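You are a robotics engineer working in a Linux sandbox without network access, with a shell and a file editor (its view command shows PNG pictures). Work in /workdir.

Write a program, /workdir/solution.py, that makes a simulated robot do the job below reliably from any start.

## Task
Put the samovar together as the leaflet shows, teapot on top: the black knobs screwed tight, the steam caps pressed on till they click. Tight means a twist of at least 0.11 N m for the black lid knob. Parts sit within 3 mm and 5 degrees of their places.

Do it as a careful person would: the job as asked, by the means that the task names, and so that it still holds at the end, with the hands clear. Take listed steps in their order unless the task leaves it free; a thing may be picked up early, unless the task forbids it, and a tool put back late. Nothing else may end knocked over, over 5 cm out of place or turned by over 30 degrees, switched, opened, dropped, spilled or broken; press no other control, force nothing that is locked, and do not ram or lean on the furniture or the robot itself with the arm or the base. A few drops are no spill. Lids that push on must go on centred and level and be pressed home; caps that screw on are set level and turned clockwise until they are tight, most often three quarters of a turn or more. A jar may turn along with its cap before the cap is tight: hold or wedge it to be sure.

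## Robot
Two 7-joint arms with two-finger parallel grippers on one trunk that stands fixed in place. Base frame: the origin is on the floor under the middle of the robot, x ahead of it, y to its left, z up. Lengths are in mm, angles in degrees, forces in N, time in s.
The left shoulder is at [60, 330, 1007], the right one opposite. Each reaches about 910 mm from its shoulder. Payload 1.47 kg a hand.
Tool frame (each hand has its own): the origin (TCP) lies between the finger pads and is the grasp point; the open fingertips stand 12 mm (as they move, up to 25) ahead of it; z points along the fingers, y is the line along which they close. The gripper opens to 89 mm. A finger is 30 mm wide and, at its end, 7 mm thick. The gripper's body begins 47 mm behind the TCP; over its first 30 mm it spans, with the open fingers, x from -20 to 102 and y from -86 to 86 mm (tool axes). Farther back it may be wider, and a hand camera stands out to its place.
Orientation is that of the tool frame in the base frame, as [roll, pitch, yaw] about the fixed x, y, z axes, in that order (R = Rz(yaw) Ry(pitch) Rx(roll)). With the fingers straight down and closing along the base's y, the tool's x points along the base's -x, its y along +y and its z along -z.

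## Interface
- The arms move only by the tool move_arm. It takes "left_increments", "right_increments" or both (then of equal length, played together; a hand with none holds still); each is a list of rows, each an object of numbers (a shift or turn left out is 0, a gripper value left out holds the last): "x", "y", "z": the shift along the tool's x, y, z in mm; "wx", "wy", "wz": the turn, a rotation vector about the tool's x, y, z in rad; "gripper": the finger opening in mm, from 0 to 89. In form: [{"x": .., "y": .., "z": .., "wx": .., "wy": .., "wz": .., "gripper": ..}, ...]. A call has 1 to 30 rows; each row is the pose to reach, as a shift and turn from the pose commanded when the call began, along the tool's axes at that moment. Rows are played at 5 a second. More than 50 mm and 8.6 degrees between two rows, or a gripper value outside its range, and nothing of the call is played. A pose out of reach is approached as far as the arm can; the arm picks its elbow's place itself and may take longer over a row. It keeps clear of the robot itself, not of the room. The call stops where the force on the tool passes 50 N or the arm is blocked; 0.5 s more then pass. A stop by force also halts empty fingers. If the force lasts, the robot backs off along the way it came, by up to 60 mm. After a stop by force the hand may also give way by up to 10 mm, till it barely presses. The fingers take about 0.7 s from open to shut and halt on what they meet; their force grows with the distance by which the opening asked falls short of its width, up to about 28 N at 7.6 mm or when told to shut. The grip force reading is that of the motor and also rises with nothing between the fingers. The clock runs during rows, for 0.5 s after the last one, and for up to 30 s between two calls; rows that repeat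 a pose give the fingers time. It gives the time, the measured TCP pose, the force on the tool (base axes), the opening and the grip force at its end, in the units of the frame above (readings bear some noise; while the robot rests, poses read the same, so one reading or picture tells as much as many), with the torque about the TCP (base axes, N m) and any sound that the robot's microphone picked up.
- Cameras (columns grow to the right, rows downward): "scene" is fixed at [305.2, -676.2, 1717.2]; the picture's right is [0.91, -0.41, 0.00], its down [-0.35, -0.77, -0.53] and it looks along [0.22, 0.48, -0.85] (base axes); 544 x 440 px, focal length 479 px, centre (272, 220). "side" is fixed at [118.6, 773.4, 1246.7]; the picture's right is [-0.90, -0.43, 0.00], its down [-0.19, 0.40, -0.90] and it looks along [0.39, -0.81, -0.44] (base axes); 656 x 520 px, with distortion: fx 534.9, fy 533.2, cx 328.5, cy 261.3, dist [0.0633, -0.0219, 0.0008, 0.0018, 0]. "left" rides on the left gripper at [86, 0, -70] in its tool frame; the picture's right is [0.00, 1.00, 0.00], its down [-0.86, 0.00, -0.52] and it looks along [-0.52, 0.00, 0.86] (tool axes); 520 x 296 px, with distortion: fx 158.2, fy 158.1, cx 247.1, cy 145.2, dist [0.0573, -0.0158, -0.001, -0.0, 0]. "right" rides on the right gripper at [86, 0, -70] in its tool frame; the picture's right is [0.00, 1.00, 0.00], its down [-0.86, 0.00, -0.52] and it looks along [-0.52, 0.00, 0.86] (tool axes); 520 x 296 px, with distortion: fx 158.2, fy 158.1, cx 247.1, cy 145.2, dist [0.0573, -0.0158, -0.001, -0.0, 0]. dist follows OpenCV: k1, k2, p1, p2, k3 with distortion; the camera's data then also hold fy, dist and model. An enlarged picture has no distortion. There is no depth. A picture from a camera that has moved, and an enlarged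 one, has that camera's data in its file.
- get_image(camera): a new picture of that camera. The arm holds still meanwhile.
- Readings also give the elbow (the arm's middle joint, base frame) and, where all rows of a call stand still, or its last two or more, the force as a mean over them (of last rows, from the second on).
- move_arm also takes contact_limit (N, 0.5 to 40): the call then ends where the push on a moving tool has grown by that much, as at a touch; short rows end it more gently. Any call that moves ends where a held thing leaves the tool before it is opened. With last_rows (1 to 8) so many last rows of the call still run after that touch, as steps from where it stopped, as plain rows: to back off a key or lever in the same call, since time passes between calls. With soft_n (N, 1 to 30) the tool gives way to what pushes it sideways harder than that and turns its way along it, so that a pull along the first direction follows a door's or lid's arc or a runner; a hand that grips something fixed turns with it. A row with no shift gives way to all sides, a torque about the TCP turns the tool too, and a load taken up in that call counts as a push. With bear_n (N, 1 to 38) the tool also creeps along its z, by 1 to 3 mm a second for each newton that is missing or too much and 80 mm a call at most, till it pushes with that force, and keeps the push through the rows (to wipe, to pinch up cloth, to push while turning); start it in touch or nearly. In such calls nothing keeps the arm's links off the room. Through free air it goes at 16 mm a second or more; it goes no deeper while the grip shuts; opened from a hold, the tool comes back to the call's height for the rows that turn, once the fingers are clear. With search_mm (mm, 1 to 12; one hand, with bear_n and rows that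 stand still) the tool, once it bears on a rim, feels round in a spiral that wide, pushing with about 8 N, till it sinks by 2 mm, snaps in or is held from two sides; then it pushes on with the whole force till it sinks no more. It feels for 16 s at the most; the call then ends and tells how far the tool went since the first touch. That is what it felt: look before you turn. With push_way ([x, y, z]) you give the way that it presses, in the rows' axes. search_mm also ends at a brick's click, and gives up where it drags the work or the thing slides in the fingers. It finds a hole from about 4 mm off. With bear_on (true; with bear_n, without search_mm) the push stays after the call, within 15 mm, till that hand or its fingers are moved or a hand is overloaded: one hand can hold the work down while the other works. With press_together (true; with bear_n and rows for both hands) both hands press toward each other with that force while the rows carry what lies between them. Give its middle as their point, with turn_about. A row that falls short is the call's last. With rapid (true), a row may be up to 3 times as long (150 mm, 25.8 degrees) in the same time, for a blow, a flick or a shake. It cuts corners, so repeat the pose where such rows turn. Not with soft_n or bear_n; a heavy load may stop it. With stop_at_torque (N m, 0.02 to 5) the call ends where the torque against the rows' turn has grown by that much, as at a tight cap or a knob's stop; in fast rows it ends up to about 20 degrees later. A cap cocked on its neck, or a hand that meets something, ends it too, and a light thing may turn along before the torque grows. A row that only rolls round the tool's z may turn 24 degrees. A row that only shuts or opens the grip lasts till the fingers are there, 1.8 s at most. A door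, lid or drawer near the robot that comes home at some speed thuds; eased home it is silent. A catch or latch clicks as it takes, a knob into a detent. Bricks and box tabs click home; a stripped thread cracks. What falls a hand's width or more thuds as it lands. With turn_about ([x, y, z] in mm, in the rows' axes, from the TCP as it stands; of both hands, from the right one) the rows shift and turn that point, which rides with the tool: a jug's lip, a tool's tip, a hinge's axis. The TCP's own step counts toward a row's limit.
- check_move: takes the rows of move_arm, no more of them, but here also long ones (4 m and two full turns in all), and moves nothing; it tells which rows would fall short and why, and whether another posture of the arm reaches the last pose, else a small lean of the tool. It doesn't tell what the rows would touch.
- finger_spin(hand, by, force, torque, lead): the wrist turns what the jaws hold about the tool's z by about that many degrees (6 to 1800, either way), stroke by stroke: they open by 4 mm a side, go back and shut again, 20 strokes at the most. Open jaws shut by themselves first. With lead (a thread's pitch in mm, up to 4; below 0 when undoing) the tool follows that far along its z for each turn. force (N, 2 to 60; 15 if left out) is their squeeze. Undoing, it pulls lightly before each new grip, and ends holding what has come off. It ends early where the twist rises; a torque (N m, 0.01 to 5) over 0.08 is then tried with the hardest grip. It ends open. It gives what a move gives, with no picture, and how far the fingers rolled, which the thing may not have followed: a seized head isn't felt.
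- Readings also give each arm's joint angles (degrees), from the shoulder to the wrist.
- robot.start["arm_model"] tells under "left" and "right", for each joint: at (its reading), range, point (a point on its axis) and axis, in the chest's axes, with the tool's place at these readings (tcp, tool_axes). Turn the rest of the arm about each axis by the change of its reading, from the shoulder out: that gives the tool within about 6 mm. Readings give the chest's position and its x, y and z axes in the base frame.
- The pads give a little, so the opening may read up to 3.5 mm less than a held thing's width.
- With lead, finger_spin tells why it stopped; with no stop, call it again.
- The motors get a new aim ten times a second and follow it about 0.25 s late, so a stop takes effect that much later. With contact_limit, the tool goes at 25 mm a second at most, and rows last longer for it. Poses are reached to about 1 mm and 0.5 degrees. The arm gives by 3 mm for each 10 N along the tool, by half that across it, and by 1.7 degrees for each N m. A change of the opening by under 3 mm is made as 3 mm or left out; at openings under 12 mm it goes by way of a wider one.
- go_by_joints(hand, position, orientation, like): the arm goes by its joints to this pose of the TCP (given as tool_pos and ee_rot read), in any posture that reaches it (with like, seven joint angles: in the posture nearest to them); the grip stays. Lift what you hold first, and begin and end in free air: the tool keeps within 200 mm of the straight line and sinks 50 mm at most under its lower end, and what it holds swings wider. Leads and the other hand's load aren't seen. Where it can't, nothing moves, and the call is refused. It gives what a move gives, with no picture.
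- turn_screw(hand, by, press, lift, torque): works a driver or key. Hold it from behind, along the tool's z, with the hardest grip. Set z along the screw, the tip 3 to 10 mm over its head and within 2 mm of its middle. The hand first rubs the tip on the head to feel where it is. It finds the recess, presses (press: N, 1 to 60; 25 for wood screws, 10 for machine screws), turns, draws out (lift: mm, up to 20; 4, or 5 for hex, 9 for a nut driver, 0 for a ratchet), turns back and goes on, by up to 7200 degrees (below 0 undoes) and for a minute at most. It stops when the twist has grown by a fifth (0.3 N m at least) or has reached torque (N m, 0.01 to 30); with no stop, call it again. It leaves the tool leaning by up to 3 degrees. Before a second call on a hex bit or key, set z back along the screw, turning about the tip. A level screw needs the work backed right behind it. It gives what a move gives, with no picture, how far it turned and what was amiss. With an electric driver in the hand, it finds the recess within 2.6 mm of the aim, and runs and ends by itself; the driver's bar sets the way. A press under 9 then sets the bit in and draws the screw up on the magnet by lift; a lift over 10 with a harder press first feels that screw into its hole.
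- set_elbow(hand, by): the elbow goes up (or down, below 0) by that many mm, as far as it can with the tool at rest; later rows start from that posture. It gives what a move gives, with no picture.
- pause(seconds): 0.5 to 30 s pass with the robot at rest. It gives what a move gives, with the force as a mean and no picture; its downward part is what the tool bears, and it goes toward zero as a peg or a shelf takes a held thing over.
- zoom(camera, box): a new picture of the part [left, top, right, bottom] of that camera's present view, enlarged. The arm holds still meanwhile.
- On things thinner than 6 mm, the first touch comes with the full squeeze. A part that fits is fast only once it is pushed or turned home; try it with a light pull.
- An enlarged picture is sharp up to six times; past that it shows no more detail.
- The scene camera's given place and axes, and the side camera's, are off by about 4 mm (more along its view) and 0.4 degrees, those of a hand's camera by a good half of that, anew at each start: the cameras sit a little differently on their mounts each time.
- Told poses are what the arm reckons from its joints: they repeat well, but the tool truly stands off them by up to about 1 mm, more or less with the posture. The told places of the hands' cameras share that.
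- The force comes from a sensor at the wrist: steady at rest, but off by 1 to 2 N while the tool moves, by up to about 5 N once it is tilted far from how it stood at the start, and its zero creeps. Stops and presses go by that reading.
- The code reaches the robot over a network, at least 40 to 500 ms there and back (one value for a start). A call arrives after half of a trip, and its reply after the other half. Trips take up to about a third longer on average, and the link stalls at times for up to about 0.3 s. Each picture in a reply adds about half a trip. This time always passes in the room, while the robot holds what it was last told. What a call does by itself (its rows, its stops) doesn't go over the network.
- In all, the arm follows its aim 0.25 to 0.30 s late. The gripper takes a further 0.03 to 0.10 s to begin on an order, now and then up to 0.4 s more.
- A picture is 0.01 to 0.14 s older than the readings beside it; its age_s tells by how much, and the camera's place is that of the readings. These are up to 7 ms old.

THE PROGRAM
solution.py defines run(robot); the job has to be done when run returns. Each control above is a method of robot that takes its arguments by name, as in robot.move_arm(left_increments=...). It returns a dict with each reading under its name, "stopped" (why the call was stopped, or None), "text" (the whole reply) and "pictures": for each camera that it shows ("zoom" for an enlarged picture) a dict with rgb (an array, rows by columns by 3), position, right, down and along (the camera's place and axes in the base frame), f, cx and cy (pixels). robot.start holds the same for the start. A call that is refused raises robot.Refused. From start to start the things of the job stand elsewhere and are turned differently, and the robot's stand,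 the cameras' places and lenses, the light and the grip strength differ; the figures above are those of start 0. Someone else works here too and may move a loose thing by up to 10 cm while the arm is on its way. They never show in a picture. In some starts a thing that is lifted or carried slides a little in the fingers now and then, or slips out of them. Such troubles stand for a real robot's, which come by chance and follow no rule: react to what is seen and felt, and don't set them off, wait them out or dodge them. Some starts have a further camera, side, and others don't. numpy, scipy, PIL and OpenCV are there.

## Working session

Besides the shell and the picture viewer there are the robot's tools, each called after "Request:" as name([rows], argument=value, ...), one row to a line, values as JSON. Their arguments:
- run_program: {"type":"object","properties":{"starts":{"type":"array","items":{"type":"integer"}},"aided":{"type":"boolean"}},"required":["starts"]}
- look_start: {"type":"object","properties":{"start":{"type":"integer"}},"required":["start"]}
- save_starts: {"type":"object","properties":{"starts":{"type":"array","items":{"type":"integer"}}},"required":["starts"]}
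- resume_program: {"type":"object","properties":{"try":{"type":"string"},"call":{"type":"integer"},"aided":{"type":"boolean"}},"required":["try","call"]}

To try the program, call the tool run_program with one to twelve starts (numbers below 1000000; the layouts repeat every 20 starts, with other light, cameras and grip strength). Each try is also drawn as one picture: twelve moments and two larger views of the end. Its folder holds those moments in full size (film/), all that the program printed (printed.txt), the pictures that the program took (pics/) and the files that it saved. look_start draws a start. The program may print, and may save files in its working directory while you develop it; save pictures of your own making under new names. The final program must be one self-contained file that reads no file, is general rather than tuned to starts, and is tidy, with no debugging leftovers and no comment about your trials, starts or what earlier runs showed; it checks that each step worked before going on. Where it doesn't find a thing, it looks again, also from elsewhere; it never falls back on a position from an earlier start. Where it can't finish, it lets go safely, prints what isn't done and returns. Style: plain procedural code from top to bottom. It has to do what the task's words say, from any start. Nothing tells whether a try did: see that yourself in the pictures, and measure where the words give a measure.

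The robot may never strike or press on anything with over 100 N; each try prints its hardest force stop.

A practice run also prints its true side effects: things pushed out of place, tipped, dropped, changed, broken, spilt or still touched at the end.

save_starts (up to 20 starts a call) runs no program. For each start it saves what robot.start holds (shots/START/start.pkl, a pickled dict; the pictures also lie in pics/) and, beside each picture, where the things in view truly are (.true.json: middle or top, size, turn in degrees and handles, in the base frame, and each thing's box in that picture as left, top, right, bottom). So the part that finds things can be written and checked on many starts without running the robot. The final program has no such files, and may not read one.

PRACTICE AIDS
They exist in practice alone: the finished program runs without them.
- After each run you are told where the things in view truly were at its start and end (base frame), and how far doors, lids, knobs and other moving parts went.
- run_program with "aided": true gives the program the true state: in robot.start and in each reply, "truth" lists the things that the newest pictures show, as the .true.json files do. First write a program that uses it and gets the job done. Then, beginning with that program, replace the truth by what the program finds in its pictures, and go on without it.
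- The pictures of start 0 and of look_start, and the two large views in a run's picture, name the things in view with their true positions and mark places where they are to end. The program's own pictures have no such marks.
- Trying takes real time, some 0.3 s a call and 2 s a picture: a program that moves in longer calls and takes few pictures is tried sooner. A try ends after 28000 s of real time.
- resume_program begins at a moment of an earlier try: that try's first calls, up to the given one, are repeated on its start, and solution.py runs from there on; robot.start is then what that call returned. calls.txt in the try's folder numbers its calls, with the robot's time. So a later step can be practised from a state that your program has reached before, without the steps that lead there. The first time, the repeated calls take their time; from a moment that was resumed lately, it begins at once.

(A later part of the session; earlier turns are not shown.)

View /workdir/pics/m.png

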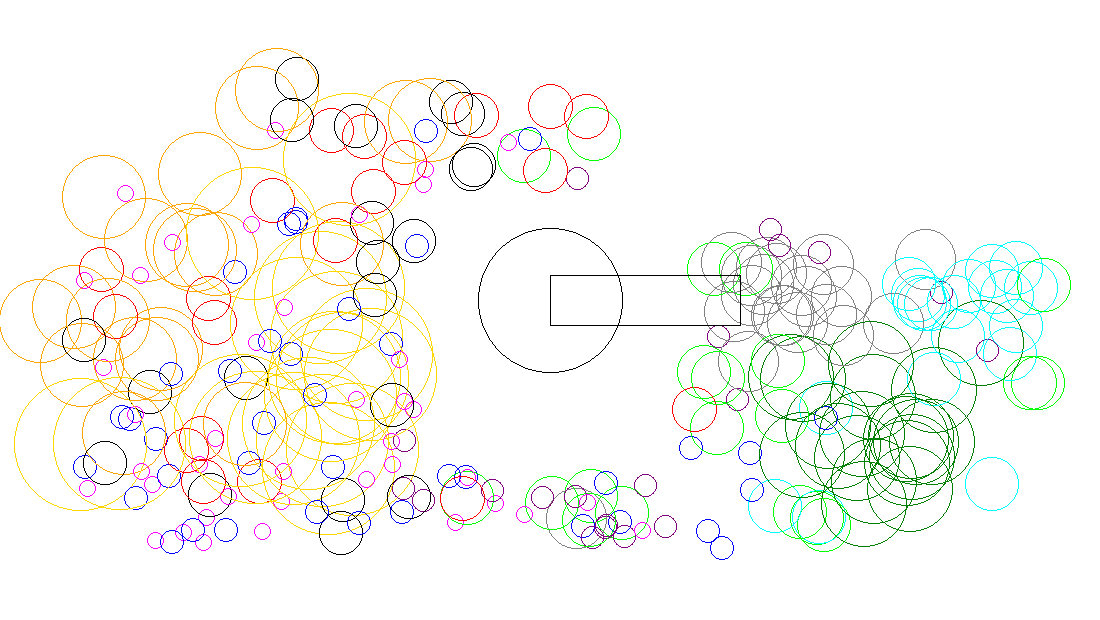

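```bash
cd /workdir; ls; ls dev; wc -l dev/*.py; cat dev/a_geo.py dev/b_parts.py
```

```text
dev
pics
runs
shots
solution.py
start0
t_fit.py
t_lay.py
t_leaf.py
t_over.py
t_r.py
a_geo.py
b_parts.py
base.py
c_fit.py
e1.py
e2.py
e3.py
e4.py
load.py
mont.py
rect.py
tools.py
  217 dev/a_geo.py
   57 dev/b_parts.py
   75 dev/base.py
  172 dev/c_fit.py
   22 dev/e1.py
   20 dev/e2.py
   12 dev/e3.py
   51 dev/e4.py
    3 dev/load.py
   16 dev/mont.py
   27 dev/rect.py
   47 dev/tools.py
  719 total
import cv2
import numpy as np
from scipy import ndimage
from scipy.optimize import least_squares
from scipy.spatial.transform import Rotation


# ---------------------------------------------------------------- poses (4 x 4, mm, degrees)

def shift(x=0.0, y=0.0, z=0.0):
    pose = np.eye(4)
    pose[:3, 3] = x, y, z
    return pose


def turn(x=0.0, y=0.0, z=0.0):
    pose = np.eye(4)
    pose[:3, :3] = Rotation.from_rotvec([x, y, z], degrees=True).as_matrix()
    return pose


def inverse(pose):
    return np.linalg.inv(pose)


def place(pose, points):
    return np.asarray(points, float) @ pose[:3, :3].T + pose[:3, 3]


def moved(pose, step):
    """The pose shifted by step[:3] and turned about its own origin by step[3:], in the outer axes."""
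    result = turn(*step[3:]) @ pose
    result[:3, 3] = pose[:3, 3] + step[:3]
    return result


def difference(start, end):
    """The step that takes start to end."""
    rotation = Rotation.from_matrix(end[:3, :3] @ start[:3, :3].T).as_rotvec(degrees=True)
    return np.r_[end[:3, 3] - start[:3, 3], rotation]


def wrap(angle, period=360.0):
    return (angle + period / 2) % period - period / 2


def bearing(vector):
    return np.degrees(np.arctan2(vector[1], vector[0]))


def lean(pose):
    return np.degrees(np.arccos(np.clip(pose[2, 2], -1, 1)))


def length(vector):
    return float(np.linalg.norm(vector))


# ---------------------------------------------------------------- solids

GRID = 5


def solid(outline, depth, at, colour):
    """An anticlockwise outline, spun about z (depth None) or drawn out along z over depth."""
    outline = np.array(outline, float)
    corner = outline.min(0) - 1
    size = np.ceil((outline.max(0) + 1 - corner) * GRID).astype(int)
    filled = np.zeros(size[::-1], np.uint8)
    cv2.fillPoly(filled, [np.round(((outline - corner) * GRID - 0.5) * 16).astype(np.int32)], 1, shift=4)
    return {"outline": outline, "depth": depth, "at": np.eye(4) if at is None else at,
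            "colour": colour, "corner": corner, "filled": filled > 0}


def lathe(colour, outline, at=None):
    return solid(outline, None, at, colour)


def prism(colour, outline, low, high, at=None):
    return solid(outline, (low, high), at, colour)


def block(colour, x, y, z, at=None):
    return prism(colour, [(x[0], y[0]), (x[1], y[0]), (x[1], y[1]), (x[0], y[1])], *z, at)


def rods(colour, path, radius):
    result = []
    for start, end in zip(np.array(path[:-1], float), np.array(path[1:], float)):
        span = length(end - start)
        at = shift(*start) @ turn(z=bearing(end - start)) @ turn(y=np.degrees(np.arccos((end - start)[2] / span)))
        result.append(lathe(colour, [(0, 0), (radius, 0), (radius, span), (0, span)], at))
        result[-1]["open ends"] = True
    return result


def posed(solids, pose):
    return [dict(item, at=pose @ item["at"]) for item in solids]


def inside(item, points):
    """Which of the points, given in the solid's own frame, lie in it."""
    if item["depth"] is None:
        first, second, within = np.hypot(points[..., 0], points[..., 1]), points[..., 2], True
    else:
        first, second = points[..., 0], points[..., 1]
        within = (points[..., 2] > item["depth"][0]) & (points[..., 2] < item["depth"][1])
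    rows, columns = item["filled"].shape
    column = np.clip((first - item["corner"][0]) * GRID, 0, columns - 1).astype(int)
    row = np.clip((second - item["corner"][1]) * GRID, 0, rows - 1).astype(int)
    return item["filled"][row, column] & within


def bounds(item):
    low, high = item["outline"].min(0), item["outline"].max(0)
    if item["depth"] is None:
        return np.array([-high[0], -high[0], low[1]]), np.array([high[0], high[0], high[1]])
    return np.r_[low, item["depth"][0]], np.r_[high, item["depth"][1]]


def hidden(solids, points, eye):
    """Which points the solids hide from the eye."""
    result = np.zeros(len(points), bool)
    for item in solids:
        back = inverse(item["at"])
        start = place(back, points)
        way = place(back, eye) - start
        span = np.linalg.norm(way, axis=1)
        way = way / span[:, None] + 1e-9
        low, high = bounds(item)
        enter = np.minimum((low - start) / way, (high - start) / way).max(1).clip(0.7)
        leave = np.minimum(np.maximum((low - start) / way, (high - start) / way).min(1), span)
        rays = np.flatnonzero((leave > enter) & ~result)
        if len(rays):
            steps = np.linspace(0, 1, int((leave - enter)[rays].max() / 0.8) + 2)
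            along = enter[rays, None] + (leave - enter)[rays, None] * steps
            result[rays] = inside(item, start[rays, None] + along[..., None] * way[rays, None]).any(1)
    return result


def stretch(start, end, spacing):
    count = max(1, int(round(length(end - start) / spacing)))
    return start + (end - start) * ((np.arange(count) + 0.5) / count)[:, None]


def ring(radius, height, spacing):
    angles = np.linspace(0, 2 * np.pi, max(8, int(2 * np.pi * radius / spacing)), endpoint=False)
    return np.column_stack([radius * np.cos(angles), radius * np.sin(angles), np.full(len(angles), height)])


def outward(outline):
    sides = np.roll(outline, -1, axis=0) - outline
    return np.column_stack([sides[:, 1], -sides[:, 0]]) / np.linalg.norm(sides, axis=1)[:, None]


def lathe_edges(item, eye, spacing):
    outline, normals = item["outline"], outward(item["outline"])
    for index, (radius, height) in enumerate(outline):
        before, after = normals[index - 1], normals[index]
        if radius > 0 and not item.get("open ends"):
            points = ring(radius, height, spacing)
            radial = points * [1, 1, 0] / radius
            first, second = radial * before[0] + [0, 0, before[1]], radial * after[0] + [0, 0, after[1]]
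            facing = [((eye - points) * normal).sum(1) > 0 for normal in (first, second)]
            keep = (facing[0] | facing[1]) if before @ after < 0.82 else (facing[0] ^ facing[1])
            yield points[keep], np.cross([0, 0, 1], radial)[keep], (first + second)[keep]
        next_radius, next_height = outline[(index + 1) % len(outline)]
        if after[0] > 0.05:
            cosine = (radius - after[1] * (eye[2] - height) / after[0]) / max(length(eye[:2]), 1e-6)
            for side in (1, -1) if abs(cosine) < 1 else ():
                angle = np.arctan2(eye[1], eye[0]) + side * np.arccos(cosine)
                radial = np.array([np.cos(angle), np.sin(angle), 0])
                start, end = radial * radius + [0, 0, height], radial * next_radius + [0, 0, next_height]
                yield stretch(start, end, spacing), end - start, radial * after[0] + [0, 0, after[1]]


def prism_edges(item, spacing):
    outline, normals = item["outline"], outward(item["outline"])
    for index, corner in enumerate(outline):
        start, end = np.r_[corner, item["depth"][0]], np.r_[corner, item["depth"][1]]
        yield stretch(start, end, spacing), end - start, np.r_[normals[index - 1] + normals[index], 0]
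        for height, side in zip(item["depth"], (-1, 1)):
            start, end = np.r_[corner, height], np.r_[outline[(index + 1) % len(outline)], height]
            yield stretch(start, end, spacing), end - start, np.r_[normals[index], side]


def visible_edges(solids, eye, spacing, screens=()):
    """Points on the edges and outlines that the eye sees, and the edges' directions there."""
    points, ways, lifted = [], [], []
    for item in solids:
        spun = item["depth"] is None
        own_eye = place(inverse(item["at"]), eye)
        for spots, way, out in lathe_edges(item, own_eye, spacing) if spun else prism_edges(item, spacing):
            out = out / np.linalg.norm(out, axis=-1, keepdims=True)
            way = way / np.linalg.norm(way, axis=-1, keepdims=True)
            points.append(place(item["at"], spots))
            lifted.append(place(item["at"], spots + 0.4 * out))
            ways.append(np.broadcast_to(way, spots.shape) @ item["at"][:3, :3].T)
    points, ways, lifted = np.vstack(points), np.vstack(ways), np.vstack(lifted)
    seen = ~hidden(list(solids) + list(screens), lifted, eye)
    return points[seen], ways[seen]


def surface(solids, spacing):
    """Points spread over the solids' surfaces."""
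    points = []
    for item in solids:
        outline = item["outline"]
        rim = np.vstack([outline] + [stretch(a, b, spacing) for a, b in zip(outline, np.roll(outline, -1, axis=0))])
        if item["depth"] is None:
            spots = [ring(radius, height, spacing) for radius, height in rim if radius > 0]
        else:
            low, high = item["depth"]
            heights = np.linspace(low, high, int((high - low) / spacing) + 2)
            spots = [np.column_stack([rim, np.full(len(rim), height)]) for height in heights]
        points.append(place(item["at"], np.vstack(spots)))
    return np.vstack(points)


# ---------------------------------------------------------------- the parts; z = 0 is where each stands

ALONG_X = turn(y=90)
UPRIGHT_XZ = turn(x=90)

BOILER_BODY = [lathe("brass", [(0, 36), (41.5, 36), (29, 47), (29, 58), (48, 65), (62, 79), (70.5, 99), (72, 120),
                               (70.5, 145), (63.8, 171), (65, 172), (65, 175), (61.3, 175), (60.4, 172), (67, 145),
                               (67, 99), (59, 81), (44, 70), (25.5, 70), (25.5, 100), (28.4, 110), (25.9, 110),
                               (22.7, 100), (22.7, 68), (0, 68)])]
TAP_AT = shift(-107.8, 0, 0)
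TAP = [lathe("brass", [(0, 69), (9, 69), (11.9, 73), (11.9, 99), (9, 99), (7.4, 97.3), (7.4, 74), (0, 74)], TAP_AT),
       *rods("brass", [(-68, 0, 87), (-97, 0, 87)], 6.5),
       *rods("brass", [(-119, 0, 87), (-133, 0, 86), (-139, 0, 79), (-141, 0, 61)], 4.8)]
PLINTH = [block("brass", (-54, 54), (-54, 54), (33.5, 36)),
          block("brass", (-54, 54), (-54, 54), (9, 11.5)),
          block("brass", (-52, -26), (-52, 52), (11.5, 33.5)),
          block("brass", (26, 52), (-52, 52), (11.5, 33.5)),
          block("brass", (-26, 26), (-52, 52), (31.5, 33.5))]
HANDLES = [item for side in (1, -1) for item in rods("brown", [(-21, side * 90, 149), (21, side * 90, 149)], 7)]
BOILER = BOILER_BODY + TAP + PLINTH + HANDLES

STUDS = [shift(0, 48, 0), shift(0, -48, 0)]
VENTS = [shift(48, 0, 0), shift(-48, 0, 0)]

SHAPES = {
    "plug": [lathe("brass", [(0, 0), (5.5, 0), (7, 1.5), (7, 24), (11, 24), (11, 26.7), (5, 29), (0, 29)]),
             prism("black", [(-5, 28), (5, 28), (16.8, 39), (17.7, 50), (9, 57.5), (-9, 57.5), (-17.7, 50),
                             (-16.8, 39)], -4.8, 4.8, UPRIGHT_XZ)],
    "pan": [block("black", (-64, 18.5), (-25, 25), (0, 2)),
            block("black", (-64, 18.5), (-25, -23), (2, 17)),
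            block("black", (-64, 18.5), (23, 25), (2, 17)),
            block("black", (-64, -62), (-23, 23), (2, 17)),
            block("brass", (18.5, 21.5), (-30, 30), (0, 19)),
            *rods("brass", [(21.5, 0, 9.5), (42, 0, 9.5)], 4),
            lathe("black", [(0, 42), (5, 42), (8.5, 47), (8.5, 59), (5.5, 64), (0, 64)], shift(z=9.5) @ ALONG_X)],
    "tube": [lathe("copper", [(20.4, 0), (22, 0), (22, 145), (20.4, 145)])],
    "basket": [lathe("black", [(0, 0), (17, 0), (18.5, 2), (18.5, 102), (21.3, 102), (21.3, 112), (16.7, 112),
                               (16.7, 3), (0, 3)])],
    "lid": [lathe("brass", [(57, 0), (59.5, 0), (59.5, 6), (66, 6), (66, 8.5), (48, 10.5), (26.7, 11.5), (26, 30),
                            (22.3, 30), (22.3, 9), (57, 6)]),
            *[lathe("steel", [(0, 10), (3, 10), (3, 20), (2, 21.5), (0, 21.5)], at) for at in STUDS],
            *[lathe("brass", [(0, 10), (4, 10), (4, 18), (2.8, 20), (0, 20)], at) for at in VENTS]],
    "knob": [lathe("black", [(0, 0), (7, 0), (7, 11), (11.5, 14), (11.5, 24), (8, 27), (0, 27)])],
    "cap": [lathe("copper", [(0, 0), (8, 0), (8, 11.5), (4, 15), (0, 15)])],
    "crown": [lathe("brass", [(22.3, 0), (25.5, 0), (25.5, 27), (35, 33), (42.5, 50), (39, 50), (30.7, 41),
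                              (30.6, 36.2), (22.3, 36.2)])],
    "teapot": [lathe("green", [(0, 0), (29, 0), (29, 6), (38.5, 17), (41.5, 30), (38.5, 43), (27.5, 53.5), (27.5, 63),
                               (25, 63), (24.5, 50), (36, 42), (39, 30), (26, 5), (0, 5)]),
               *rods("green", [(38, 0, 24), (54, 0, 30), (61, 0, 47), (70, 0, 60)], 4.5),
               *rods("green", [(-31, 0, 50), (-52, 0, 55), (-63, 0, 46), (-59, 0, 31), (-40, 0, 21)], 4)],
    "strainer": [lathe("steel", [(0, 0), (20, 0), (23, 4), (23, 34), (26.5, 34), (26.5, 44), (22, 44), (21.5, 4),
                                 (0, 2)])],
    "teapot lid": [lathe("green", [(0, 0), (20, 0), (20.5, 6), (26.5, 6), (26.5, 8), (18, 11), (5, 13), (0, 13)]),
                   lathe("black", [(0, 13), (5, 13), (8, 17), (8, 26), (5, 29.5), (0, 29.5)])],
}
```

```bash
cd /workdir; cat dev/c_fit.py dev/tools.py dev/load.py dev/base.py dev/e4.py
```

```text
# ---------------------------------------------------------------- fitting shapes to pictures

def project(view, points):
    """Pixel places (column, row) of points, and their depths."""
    local = place(inverse(view["camera"]), points)
    depth = local[..., 2]
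    x, y = local[..., 0] / np.maximum(depth, 1), local[..., 1] / np.maximum(depth, 1)
    if view.get("dist") is not None:
        k1, k2, p1, p2, _ = view["dist"]
        square = np.minimum(x * x + y * y, 4)
        radial = 1 + k1 * square + k2 * square ** 2
        x, y = (x * radial + 2 * p1 * x * y + p2 * (square + 2 * x * x),
                y * radial + p1 * (square + 2 * y * y) + 2 * p2 * x * y)
    return np.stack([view["cx"] + view["f"] * x, view["cy"] + view.get("fy", view["f"]) * y], -1) - 0.5, depth


def in_picture(view, pixels, margin=0):
    rows, columns = view["rgb"].shape[:2]
    return ((pixels >= margin) & (pixels <= np.array([columns, rows]) - 1 - margin)).all(-1)


def sample(image, pixels):
    flat = pixels.reshape(-1, 2).astype(np.float32)
    flat = np.vstack([flat, np.zeros((-len(flat) % 512, 2), np.float32)]).reshape(-1, 512, 2)
    values = cv2.remap(image, flat, None, cv2.INTER_LINEAR)
    return values.reshape(-1, *image.shape[2:])[:pixels[..., 0].size].reshape(pixels.shape[:-1] + image.shape[2:])


def slopes(view):
    """The picture's colour slopes along its columns and rows, in units of its grain."""
    if "slopes" not in view:
        image = cv2.GaussianBlur(np.sqrt(view["rgb"].astype(np.float32) + 8), (0, 0), 1.0)
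        both = cv2.Sobel(image, cv2.CV_32F, 1, 0), cv2.Sobel(image, cv2.CV_32F, 0, 1)
        grain = max(float(np.percentile(np.linalg.norm(both[0], axis=2), 40)), 0.12)
        view["slopes"] = both[0] / grain, both[1] / grain
    return view["slopes"]


def edge_strength(view, pixels, normals):
    """How clearly (0 to 1) an edge with the given normal runs through each pixel."""
    by_column, by_row = (sample(image, pixels) for image in slopes(view))
    across = np.linalg.norm(by_column * normals[..., :1] + by_row * normals[..., 1:], axis=-1)
    along = np.linalg.norm(by_row * normals[..., :1] - by_column * normals[..., 1:], axis=-1)
    return np.maximum(across - along, 0)


def edges_in_view(view, solids, pose, screens=(), spacing=5.0):
    """The visible edge points of solids at a pose (own frame), with their pixels and picture normals."""
    back = inverse(pose)
    eye = place(back, view["camera"][:3, 3])
    middle = solids[0]["at"][:3, 3] + [0, 0, bounds(solids[0])[1][2]]
    points, ways = visible_edges(solids, eye, spacing * length(eye - middle) / view["f"], posed(screens, back))
    pixels, depth = project(view, place(pose, points))
    way = project(view, place(pose, points + 0.2 * ways))[0] - pixels
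    size = np.linalg.norm(way, axis=1)
    keep = (depth > 20) & (size > 0.04 * view["f"] / np.maximum(depth, 20)) & in_picture(view, pixels, 3)
    return points[keep], pixels[keep], (way[:, ::-1] * [1, -1])[keep] / size[keep, None]


def match_edges(view, pixels, normals, reach):
    """For each expected edge pixel, the offset along its normal of the edge in the picture, and a weight."""
    offsets = np.arange(-reach, reach + 0.25, 0.5)
    spots = pixels[:, None] + offsets[:, None] * normals[:, None]
    along = normals[:, None, ::-1] * [1, -1]
    strength = sum(edge_strength(view, spots + step * along, normals[:, None]) for step in (-1.5, 0, 1.5)) / 3
    middle = strength[:, 1:-1]
    peaks = (middle >= strength[:, :-2]) & (middle > strength[:, 2:])
    merit = peaks * middle / (middle + 4) * np.exp(-(offsets[1:-1] / reach) ** 2)
    best, each = merit.argmax(1) + 1, np.arange(len(pixels))
    before, top, after = strength[each, best - 1], strength[each, best], strength[each, best + 1]
    fine = (0.25 * (before - after) / np.minimum(before - 2 * top + after, -1e-6)).clip(-0.25, 0.25)
    return offsets[best] + fine, (merit.max(1) > 0) * top ** 2 / (top ** 2 + 9)


def best_slide(view, pixels, normals, reach):
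    """The slide in the picture, up to reach pixels, that lays the expected edges on real ones; and its merit."""
    if "edge maps" not in view:
        rows, columns = view["rgb"].shape[:2]
        grid = np.stack(np.meshgrid(np.arange(columns), np.arange(rows)), -1)
        maps = [edge_strength(view, grid, np.array([np.cos(angle), np.sin(angle)], np.float32))
                for angle in np.arange(8) * np.pi / 8]
        view["edge maps"] = [cv2.GaussianBlur(each ** 2 / (each ** 2 + 16), (0, 0), 1.2) for each in maps]
    reach = int(reach) + 1
    maps = [np.pad(each, reach) for each in view["edge maps"]]
    kinds = np.round(np.arctan2(normals[:, 1], normals[:, 0]) / (np.pi / 8)).astype(int) % 8
    total = np.zeros((2 * reach + 1, 2 * reach + 1), np.float32)
    for kind, (column, row) in zip(kinds, np.round(pixels).astype(int)):
        total += maps[kind][row:row + 2 * reach + 1, column:column + 2 * reach + 1]
    row, column = np.unravel_index(total.argmax(), total.shape)
    return np.array([column, row]) - reach, total.max() / max(len(pixels), 30)


def slide_pose(view, pose, points, slide, freedom):
    """The pose, shifted within its freedom so that the points slide so far in the picture."""
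    middle = place(pose, points.mean(0))
    effect = (project(view, middle + np.diag(freedom[:3]) * 0.01)[0] - project(view, middle)[0]).T * 100
    step = np.linalg.solve(effect.T @ effect + np.eye(3) * 0.1, effect.T @ slide) * freedom[:3]
    return moved(pose, np.r_[step, 0, 0, 0])


def adjust(views, solids, poses_of, freedom, screens=(), reaches=(7, 5, 3.5, 2.5, 2.5)):
    """Find the values for which poses_of(values), one pose of the solids for each view, lays them on their
    edges. freedom: how far from zero each value is likely to be. Gives the values and the share of edges found."""
    freedom = np.array(freedom, float)
    nudges = np.diag(freedom)[freedom > 0]
    scaled, share = np.zeros(len(nudges)), 0.0
    for reach in reaches:
        poses = poses_of(scaled @ nudges)
        nudged = [poses_of(scaled @ nudges + 0.01 * nudge) for nudge in nudges]
        effects, offsets, weights = [], [], []
        for index, view in enumerate(views):
            points, pixels, normals = edges_in_view(view, solids, poses[index], screens)
            if len(points) < 12:
                continue
            offset, weight = match_edges(view, pixels, normals, reach)
            slides = np.array([project(view, place(each[index], points))[0] - pixels for each in nudged])
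            effects.append((slides * normals).sum(2).T * 100)
            offsets.append(offset)
            weights.append(weight)
        if not effects:
            return scaled @ nudges, 0.0
        effect, offset, weight = np.vstack(effects), np.concatenate(offsets), np.concatenate(weights)
        step = np.zeros(len(nudges))
        for _ in range(6):
            trust = weight / (1 + ((offset - effect @ step) / (0.3 * reach)) ** 2) ** 2 / 4
            step = np.linalg.solve(effect.T @ (effect * trust[:, None]) + np.eye(len(step)),
                                   effect.T @ (offset * trust) - scaled)
        scaled = scaled + step
        share = float((weight * (abs(offset - effect @ step) < 1.3)).mean())
    return scaled @ nudges, share


def fit(view, solids, pose, freedom, screens=(), search=0.0):
    """Lay solids on their edges in a picture. freedom: how far x, y, z and the turns about them may be off;
    search: how far (mm) to look round first. Gives the pose and the share of edges found."""
    if search:
        points, pixels, normals = edges_in_view(view, solids, pose, screens)
        if len(points) < 12:
            return pose, 0.0
        depth = project(view, place(pose, points.mean(0)))[1]
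        slide = best_slide(view, pixels, normals, search * view["f"] / depth)[0]
        pose = slide_pose(view, pose, points, slide, np.array(freedom, float))
    step, share = adjust([view], solids, lambda values: [moved(pose, values)], freedom, screens)
    return moved(pose, step), share


def fit_mount(views, boiler, screens=()):
    """From views of the boiler from several sides: how the camera really sits on its mount, and the boiler."""
    cameras = [view["camera"] for view in views]
    found = [fit(view, BOILER, boiler, (5, 5, 2, 0, 0, 1), screens, search=12)[0] for view in views]

    def poses_of(values):
        mount, pose = moved(np.eye(4), values[:6]), moved(boiler, np.r_[values[6:9], 0, 0, values[9]])
        return [camera @ inverse(camera @ mount) @ shift(*slack) @ pose
                for camera, slack in zip(cameras, values[10:].reshape(-1, 3))]

    freedom = np.r_[[2.5] * 3, [0.25] * 3, 20, 20, 5, 3, [0.3] * (3 * len(views))]
    rough = np.zeros(len(freedom))
    marks = [(0, 0, 175), (-110, 0, 100), (0, 0, 100)]

    def misses(values):
        poses = poses_of(np.r_[values * freedom[:10], rough[10:]])
        pixels = [project(view, place(pose, marks))[0] - project(view, place(seen, marks))[0]
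                  for view, pose, seen in zip(views, poses, found)]
        return np.r_[np.ravel(pixels) / 2, values]

    rough[:10] = least_squares(misses, np.zeros(10), loss="soft_l1").x * freedom[:10]
    step, share = adjust(views, BOILER, lambda values: poses_of(rough + values), freedom, screens)
    values = rough + step
    return moved(np.eye(4), values[:6]), moved(boiler, np.r_[values[6:9], 0, 0, values[9]]), share, values
import pickle, glob, json, time, sys
from PIL import Image, ImageDraw
np.set_printoptions(precision=2, suppress=True, linewidth=170)
def as_view(c):
    v=dict(c); T=np.eye(4); T[:3,:3]=np.column_stack([c['right'],c['down'],c['along']]); T[:3,3]=c['position']; v['camera']=T; return v
def overlay(view,items,scale=2,label='',gamma=.7):
    im=(255*(view['rgb']/255.)**gamma).astype(np.uint8)
    I=Image.fromarray(im).resize((int(im.shape[1]*scale),int(im.shape[0]*scale)),Image.BICUBIC); D=ImageDraw.Draw(I)
    for it in items:
        solids,pose=it[:2]; scr=it[2] if len(it)>2 else ()
        pts,px,n=edges_in_view(view,solids,pose,scr)
        if not len(pts): continue
        o,w=match_edges(view,px,n,2.5)
        for p,oo,ww in zip((px+.5)*scale,o,w):
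            D.ellipse([p[0]-.8,p[1]-.8,p[0]+.8,p[1]+.8],fill=(0,255,0) if abs(oo)<1.3 and ww>.5 else (255,0,0))
    D.text((3,2),label,fill=(255,255,0))
    return I
def sheet(ims,out='/workdir/pics/m.png',W=2000):
    x=y=h=0; pos=[]
    for i in ims:
        if x+i.width>W: x=0;y+=h;h=0
        pos.append((x,y)); x+=i.width+2; h=max(h,i.height+2)
    M=Image.new('RGB',(min(W,max(p[0]+i.width for p,i in zip(pos,ims))),y+h))
    for i,p in zip(ims,pos): M.paste(i,p)
    M.save(out)
NAMES={'ash pan':'pan','samovar tap plug':'plug','copper fire tube':'tube','charcoal basket':'basket','brass samovar lid':'lid','brass teapot crown':'crown','green teapot':'teapot','tea strainer':'strainer','green teapot lid':'teapot lid','black lid knob':'knob','copper steam cap':'cap','brass samovar boiler':'boiler','samovar leaflet':'leaflet'}
def rzmap(views,poses,solids,rr,zz,ppm=8,screens=()):
    """edge response of circles (r, z), over the views"""
    r=np.arange(rr[0],rr[1],1/ppm*2); z=np.arange(zz[1],zz[0],-1/ppm*2)
    R,Z=np.meshgrid(r,z); tot=np.zeros(R.shape); cnt=np.zeros(R.shape)
    for v,T in zip(views,poses):
        for a in np.linspace(0,2*np.pi,40,endpoint=False):
            P=np.stack([R*np.cos(a),R*np.sin(a),Z],-1); px=project(v,place(T,P))[0]
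            w=project(v,place(T,P+[-np.sin(a)*.2,np.cos(a)*.2,0]))[0]-px; n=w[...,::-1]*[1,-1]/np.linalg.norm(w,axis=-1,keepdims=True)
            s=edge_strength(v,px,n); ok=in_picture(v,px,2)
            tot+=ok*s/(s+12); cnt+=ok
    M=tot/np.maximum(cnt,cnt.max()*.5)
    pk=(M==ndimage.maximum_filter(M,7))&(M>M.max()*.45)
    peaks=sorted([(round(M[i,j],2),round(R[i,j],2),round(Z[i,j],2)) for i,j in zip(*np.nonzero(pk))],reverse=True)[:12]
    im=cv2.applyColorMap((255*M/M.max()).astype(np.uint8),cv2.COLORMAP_INFERNO)[...,::-1]
    I=Image.fromarray(cv2.resize(im,None,fx=2,fy=2)); D=ImageDraw.Draw(I,'RGBA')
    for a in range(int(rr[0])//10*10,int(rr[1]),10): x=(a-rr[0])*ppm; D.line([x,0,x,I.height],fill=(255,255,255,40)); D.text((x+1,I.height-12),str(a))
    for a in range(int(zz[0])//10*10,int(zz[1]),10): y=(zz[1]-a)*ppm; D.line([0,y,I.width,y],fill=(255,255,255,40)); D.text((1,y),str(a))
    for s in solids:
        if s['depth'] is None and np.allclose(s['at'][:2,3],0) and s['at'][2,2]>.99:
            D.polygon([((a-rr[0])*ppm+1,(zz[1]-b)*ppm+1) for a,b in s['outline']],outline=(0,255,255,160))
    return I,[tuple(map(float,p)) for p in peaks]
import glob as _g
for _f in sorted(_g.glob('/workdir/dev/[a-y]_*.py'))+['/workdir/dev/tools.py']:
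    exec(compile(open(_f).read(),_f,'exec'),globals())
import numpy as np, cv2, pickle, time
from scipy.spatial.transform import Rotation as Rot
np.set_printoptions(precision=2, suppress=True, linewidth=160)
class S: pass
G=S()
def setup(robot):
    G.robot=robot; G.last=robot.start; G.log=[]
def note(r):
    if 'left_tool_pos' in r: G.last=r
    return r
def pose(h,r=None):
    r=r or G.last
    return np.array(r[h+'_tool_pos'],float), Rot.from_euler('xyz',r[h+'_ee_rot'],degrees=True).as_matrix()
def down(az,tilt=0.):
    a=np.radians(az); x=np.array([np.cos(a),np.sin(a),0]); z=np.array([0,0,-1.]); y=np.cross(z,x)
    return np.column_stack([x,y,z])@Rot.from_rotvec([0,np.radians(tilt),0]).as_matrix()
def rows_to(p0,R0,wps,step=40.,ang=8.,grip=None):
    out=[]; p,R=p0,R0
    for p1,R1 in wps:
        p1=np.array(p1,float)
        w=Rot.from_matrix(R.T@R1).as_rotvec()
        n=max(1,int(np.ceil(max(np.linalg.norm(p1-p)/step,np.degrees(np.linalg.norm(w))/ang))))
        for i in range(1,n+1):
            out.append((p+(p1-p)*i/n,R@Rot.from_rotvec(w*i/n).as_matrix()))
        p,R=p1,R1
    return out
def rel(p0,R0,p,R,grip=None):
    d=R0.T@(p-p0); w=Rot.from_matrix(R0.T@R).as_rotvec()
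    r=dict(zip(('x','y','z','wx','wy','wz'),map(float,(*d,*w))))
    if grip is not None: r['gripper']=float(grip)
    return r
def go(h,*wps,step=40.,ang=8.,grip=None,**kw):
    p0,R0=pose(h)
    path=rows_to(p0,R0,wps,step,ang)
    while path:
        p0,R0=pose(h); part,path=path[:20],path[20:]
        r=note(G.robot.move_arm(**{h+'_increments':[rel(p0,R0,p,R,grip) for p,R in part]},**kw))
        if r['stopped']: print('STOP',h,r['stopped']); break
    p,R=pose(h)
    print('go',h,'t',r['time_s'],p,'err',p-np.array(wps[-1][0]),np.degrees(Rot.from_matrix(R@wps[-1][1].T).as_rotvec()),'F',r[h+'_contact_force'],'open',r[h+'_opening'],'j',r[h+'_joint angles'])
    return r
def grip(h,w,n=1):
    r=note(G.robot.move_arm(**{h+'_increments':[{'gripper':float(w)}]*n}))
    print('grip',h,w,r[h+'_opening'],r[h+'_grip_force'],r[h+'_contact_force'],r['stopped'])
    return r
def proj(c,P):
    P=np.atleast_2d(P)-c['position']
    x,y,z=P@c['right'],P@c['down'],P@c['along']
    x,y=x/z,y/z
    if c.get('dist') is not None:
        k1,k2,p1,p2,k3=c['dist']; r2=x*x+y*y; k=1+k1*r2+k2*r2*r2+k3*r2**3
        x,y=x*k+2*p1*x*y+p2*(r2+2*x*x),y*k+p1*(r2+2*y*y)+2*p2*x*y
    return np.stack([c['cx']+c['f']*x,c['cy']+c.get('fy',c['f'])*y],1),z
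def cam_now(name):
    c0=G.robot.start['pictures'].get(name) or G.cams[name]
    if name not in('left','right'): return c0
    p,R=pose(name); c=dict(c0)
    s,k=0.5176,0.8556
    c['position']=p+R@[86,0,-70]; c['right']=R@[0,1,0]; c['down']=R@[-k,0,-s]; c['along']=R@[-s,0,k]
    return c
def zoom_at(name,P,rad):
    c=cam_now(name); (uv,),(z,)=proj(c,P); H,W=c['rgb'].shape[:2]
    hh=max(rad*c['f']/z,H/12); hw=hh*W/H
    u=np.clip(uv[0],hw,W-hw); v=np.clip(uv[1],hh,H-hh)
    r=G.robot.zoom(camera=name,box=[int(round(x)) for x in (u-hw,v-hh,u+hw,v+hh)])
    G.zr=r
    return r['pictures']['zoom']
def truth(name,r=None):
    return [t for t in (r or G.robot.start)['truth'] if t['name']==name]
def view_pose(P,az,dist,tilt=0.):
    R=down(az,tilt); along=R@[-0.5176,0,0.8556]
    a=R@Rot.from_rotvec([0,np.radians(-10),0]).as_matrix()@[-0.5176,0,0.8556]
    b=R@Rot.from_rotvec([0,np.radians(15),0]).as_matrix()@[-0.5176,0,0.8556]
    cam=np.array(P)-dist*b
    return cam-R@[86,0,-70],R
SH={'left':np.array([60,330,1007.]),'right':np.array([60,-330,1007.])}
def wrist(h,p,R):
    z=R[:,2]; F=p-247*z; v=F-SH[h]; u=v-(v@z)*z; u/=np.linalg.norm(u)
    return np.linalg.norm(F-76*u-SH[h]), np.degrees(np.arctan2(np.cross(u,R[:,0])@-z,u@R[:,0]))
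def polar(h,p,R):
    v=p-SH[h]; th=np.degrees(np.arctan2(v[1],v[0])); az=np.degrees(np.arctan2(R[1,1],R[0,1]))+90
    return np.array([np.hypot(v[0],v[1]),th,p[2],(az-th+180)%360-180,np.degrees(np.arcsin(R[2,0]))])
def unpolar(h,q):
    return np.array([SH[h][0]+q[0]*np.cos(np.radians(q[1])),SH[h][1]+q[0]*np.sin(np.radians(q[1])),q[2]]),down(q[3]+q[1],q[4])
def travel(h,p,R,z):
    a=polar(h,*pose(h)); b=polar(h,p,R); a2=a.copy(); b2=b.copy(); a2[2]=max(a[2],z); b2[2]=max(b[2],z)
    w=[unpolar(h,a2+(b2-a2)*t) for t in np.linspace(0,1,7)]+[(p,R),(p,R)]
    return go(h,*w)
def vpose(P,az,off,dist,tilt=0):
    R=down(az,tilt); a=np.radians(az); o=np.radians(off)
    cam=np.array(P)+dist*np.array([np.sin(o)*np.cos(a),np.sin(o)*np.sin(a),np.cos(o)])
    return cam-R@[86,0,-70],R
def run(robot):
    setup(robot); out=[]
    B=np.array(truth('brass samovar boiler')[0]['centre'])+[37,0,0]
    r=robot.check_move(left_increments=[dict(x=-300),dict(x=-600,wz=1.),dict(x=-100,wz=2.),dict(x=150,y=200,z=300,wz=2.)]); print({k:v for k,v in r.items() if k not in('truth',)})
    r=robot.check_move(left_increments=[dict(x=-30),dict(x=-60,wz=-1.)]); print({k:v for k,v in r.items() if k not in('truth',)})
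    def shot(h,n,P,az,off,dist,rad,z,tilt=0):
        p,R=vpose(P,az,off,dist,tilt); d,j=wrist(h,p,R)
        if not 200<d<625 or abs(j)>165: print('skip',n,az,d,j); return
        r=travel(h,p,R,z); print('   pred',d,j)
        c=zoom_at(h,P,rad); out.append((n,h,np.array(P),c,pose(h)))
    for h,o,s in (('left','right',-1),('right','left',1)):
        travel(o,np.array([250,s*480,1100.]),down(s*130),1000)
        for az in (0,60,120,180,240,300):
            for off,dist in (((5,200),) if az%120 else ((30,190),)):
                shot(h,'brass samovar boiler',[B[0],B[1],905],az,off,dist,80,980)
        for az in (130,230): shot(h,'tap',[B[0]-110,B[1],835],az,25,170,35,980)
        if h=='right':
            shot(h,'slot',[B[0],B[1]-54,762],270,55,220,45,980,-15)
            shot(h,'slot',[B[0],B[1]-54,762],240,55,220,45,980,-15)
        seen=set()
        for t in robot.start['truth']:
            if (t['centre'][1]>B[1])!=(h=='left') or 'boiler' in t['name'] or 'leaf' in t['name'] or t['name'] in seen: continue
            seen.add(t['name'])
            P=np.array(t['centre']); rad=max(t['size'])*.6; v=P-SH[h]; th=np.degrees(np.arctan2(v[1],v[0]))
            for da,off in ((-140,40),(0,8),(120,40)):
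                dist=max(170,rad*2.6) if t['size'][2]<100 else 260
                if t['name']=='brass teapot crown' or P[0]>560: dist=max(dist,230)
                shot(h,t['name'],P,th+da,off,dist,rad,960)
    go('right',([400,-350,1000],pose('right')[1]))
    travel('right',np.array([400,-200,950.]),down(90+0),1000)
    for az,g in ((90,89),(0,89),(0,30)):
        travel('left',np.array([330,170,950.]),down(az),1000); grip('left',g)
        for cam in ('scene','side'): out.append(('gripper',cam,pose('left')[0],zoom_at(cam,pose('left')[0]+[0,0,80],130),pose('left')))
    pickle.dump((robot.start,out),open('views.pkl','wb'))
```

View /workdir/start0/pics/000_scene.png

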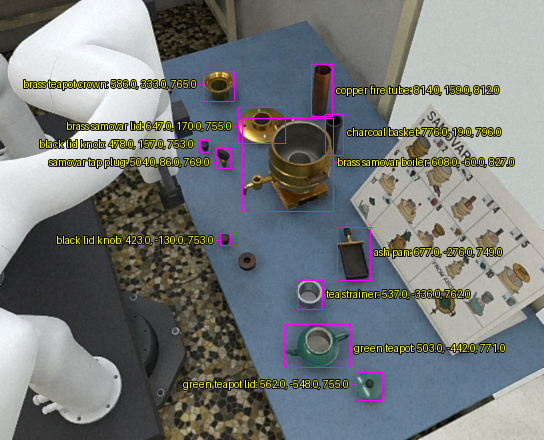

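```bash
cd /workdir; ls -lat pics | head -60; ls runs runs/00[2-3]*; cat t_leaf.py; cat t_lay.py
```

```text
total 11464
-rw-r--r-- 1 agent agent   52936 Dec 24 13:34 m.png
-rw-r--r-- 1 agent agent  793181 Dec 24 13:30 m2.png
drwxr-xr-x 2 agent agent    4096 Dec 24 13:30 .
-rw-r--r-- 1 agent agent     781 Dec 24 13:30 mounts.pkl
drwxr-xr-x 7 agent agent    4096 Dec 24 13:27 ..
-rw-r--r-- 1 agent agent 3061475 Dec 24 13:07 leafraw.png
-rw-r--r-- 1 agent agent 3211669 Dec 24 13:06 over1.png
-rw-r--r-- 1 agent agent 4596172 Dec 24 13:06 over0.png
runs:
002_start0
003_start5
004_start3
005_start3
006_start1
006_start18
007_start2

runs/002_start0:
calls.txt
film
film.png
pics
printed.txt
solution.py

runs/003_start5:
calls.txt
film
film.png
pics
printed.txt
solution.py
import json, numpy as np, cv2, glob
from PIL import Image
# rectify leaflet from the zoom tiles
d='runs/003_start5/pics/'
big=np.zeros((440*6,544*6,3),np.float32); W=np.zeros((440*6,544*6,1),np.float32)
s=json.load(open(d+'000_scene.json'))
for f in sorted(glob.glob(d+'*zoom.png')):
    j=json.load(open(f[:-3]+'json')); im=np.array(Image.open(f).convert('RGB')).astype(np.float32)
    k=s['f']*6/j['f']
    M=np.array([[k,0,s['cx']*6-k*j['cx']],[0,k,s['cy']*6-k*j['cy']]])
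    big+=cv2.warpAffine(im,M,(544*6,440*6)); W+=cv2.warpAffine(np.ones(im.shape[:2],np.float32),M,(544*6,440*6))[...,None]
big=(big/np.maximum(W,1e-3)).clip(0,255).astype(np.uint8)
Image.fromarray(big[700:,1800:]).save('pics/leafraw.png')
exec(open('dev/load.py').read())
I=Image.new('RGB',(1100,620),'white'); D=ImageDraw.Draw(I)
col={'pan':'gray','plug':'purple','tube':'red','basket':'black','lid':'gold','crown':'orange','teapot':'green','strainer':'cyan','teapot lid':'lime','knob':'blue','cap':'magenta'}
mind=[]
for s in range(20):
    T={}
    for f in sorted(glob.glob(f'shots/{s}/pics/*.true.json')):
        for t in json.load(open(f))['things']: T[(t['name'],tuple(t['centre']))]=t
    b=np.array([t for t in T.values() if 'boiler' in t['name']][0]['centre'][:2])+[36.7,0]
    L=[]; cl=[]
    for t in T.values():
        k=NAMES[t['name']]
        if k in col:
            d=np.array(t['centre'][:2])-b; r=t['size'][1]/2
            x,y=550-d[1],300-d[0]; D.ellipse([x-r,y-r,x+r,y+r],outline=col[k])
            if abs(d[0])<45+r and -380<d[1]<0 and k!='pan': L.append((k,d))
            cl.append(place(shift(*t['centre'][:2],0)@turn(z=t['yaw']),surface(SHAPES[k],4))[:,:2])
    cl.append(place(shift(*b,0),surface(BOILER,5))[:,:2])
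    from scipy.spatial import cKDTree
    m=min(cKDTree(a).query(c)[0].min() for i,a in enumerate(cl) for c in cl[:i])
    print(s,L,'min gap',round(m))
D.ellipse([550-72,300-72,550+72,300+72],outline='black'); D.rectangle([550,275,550+190,325],outline='black')
I.save('pics/m.png')
```

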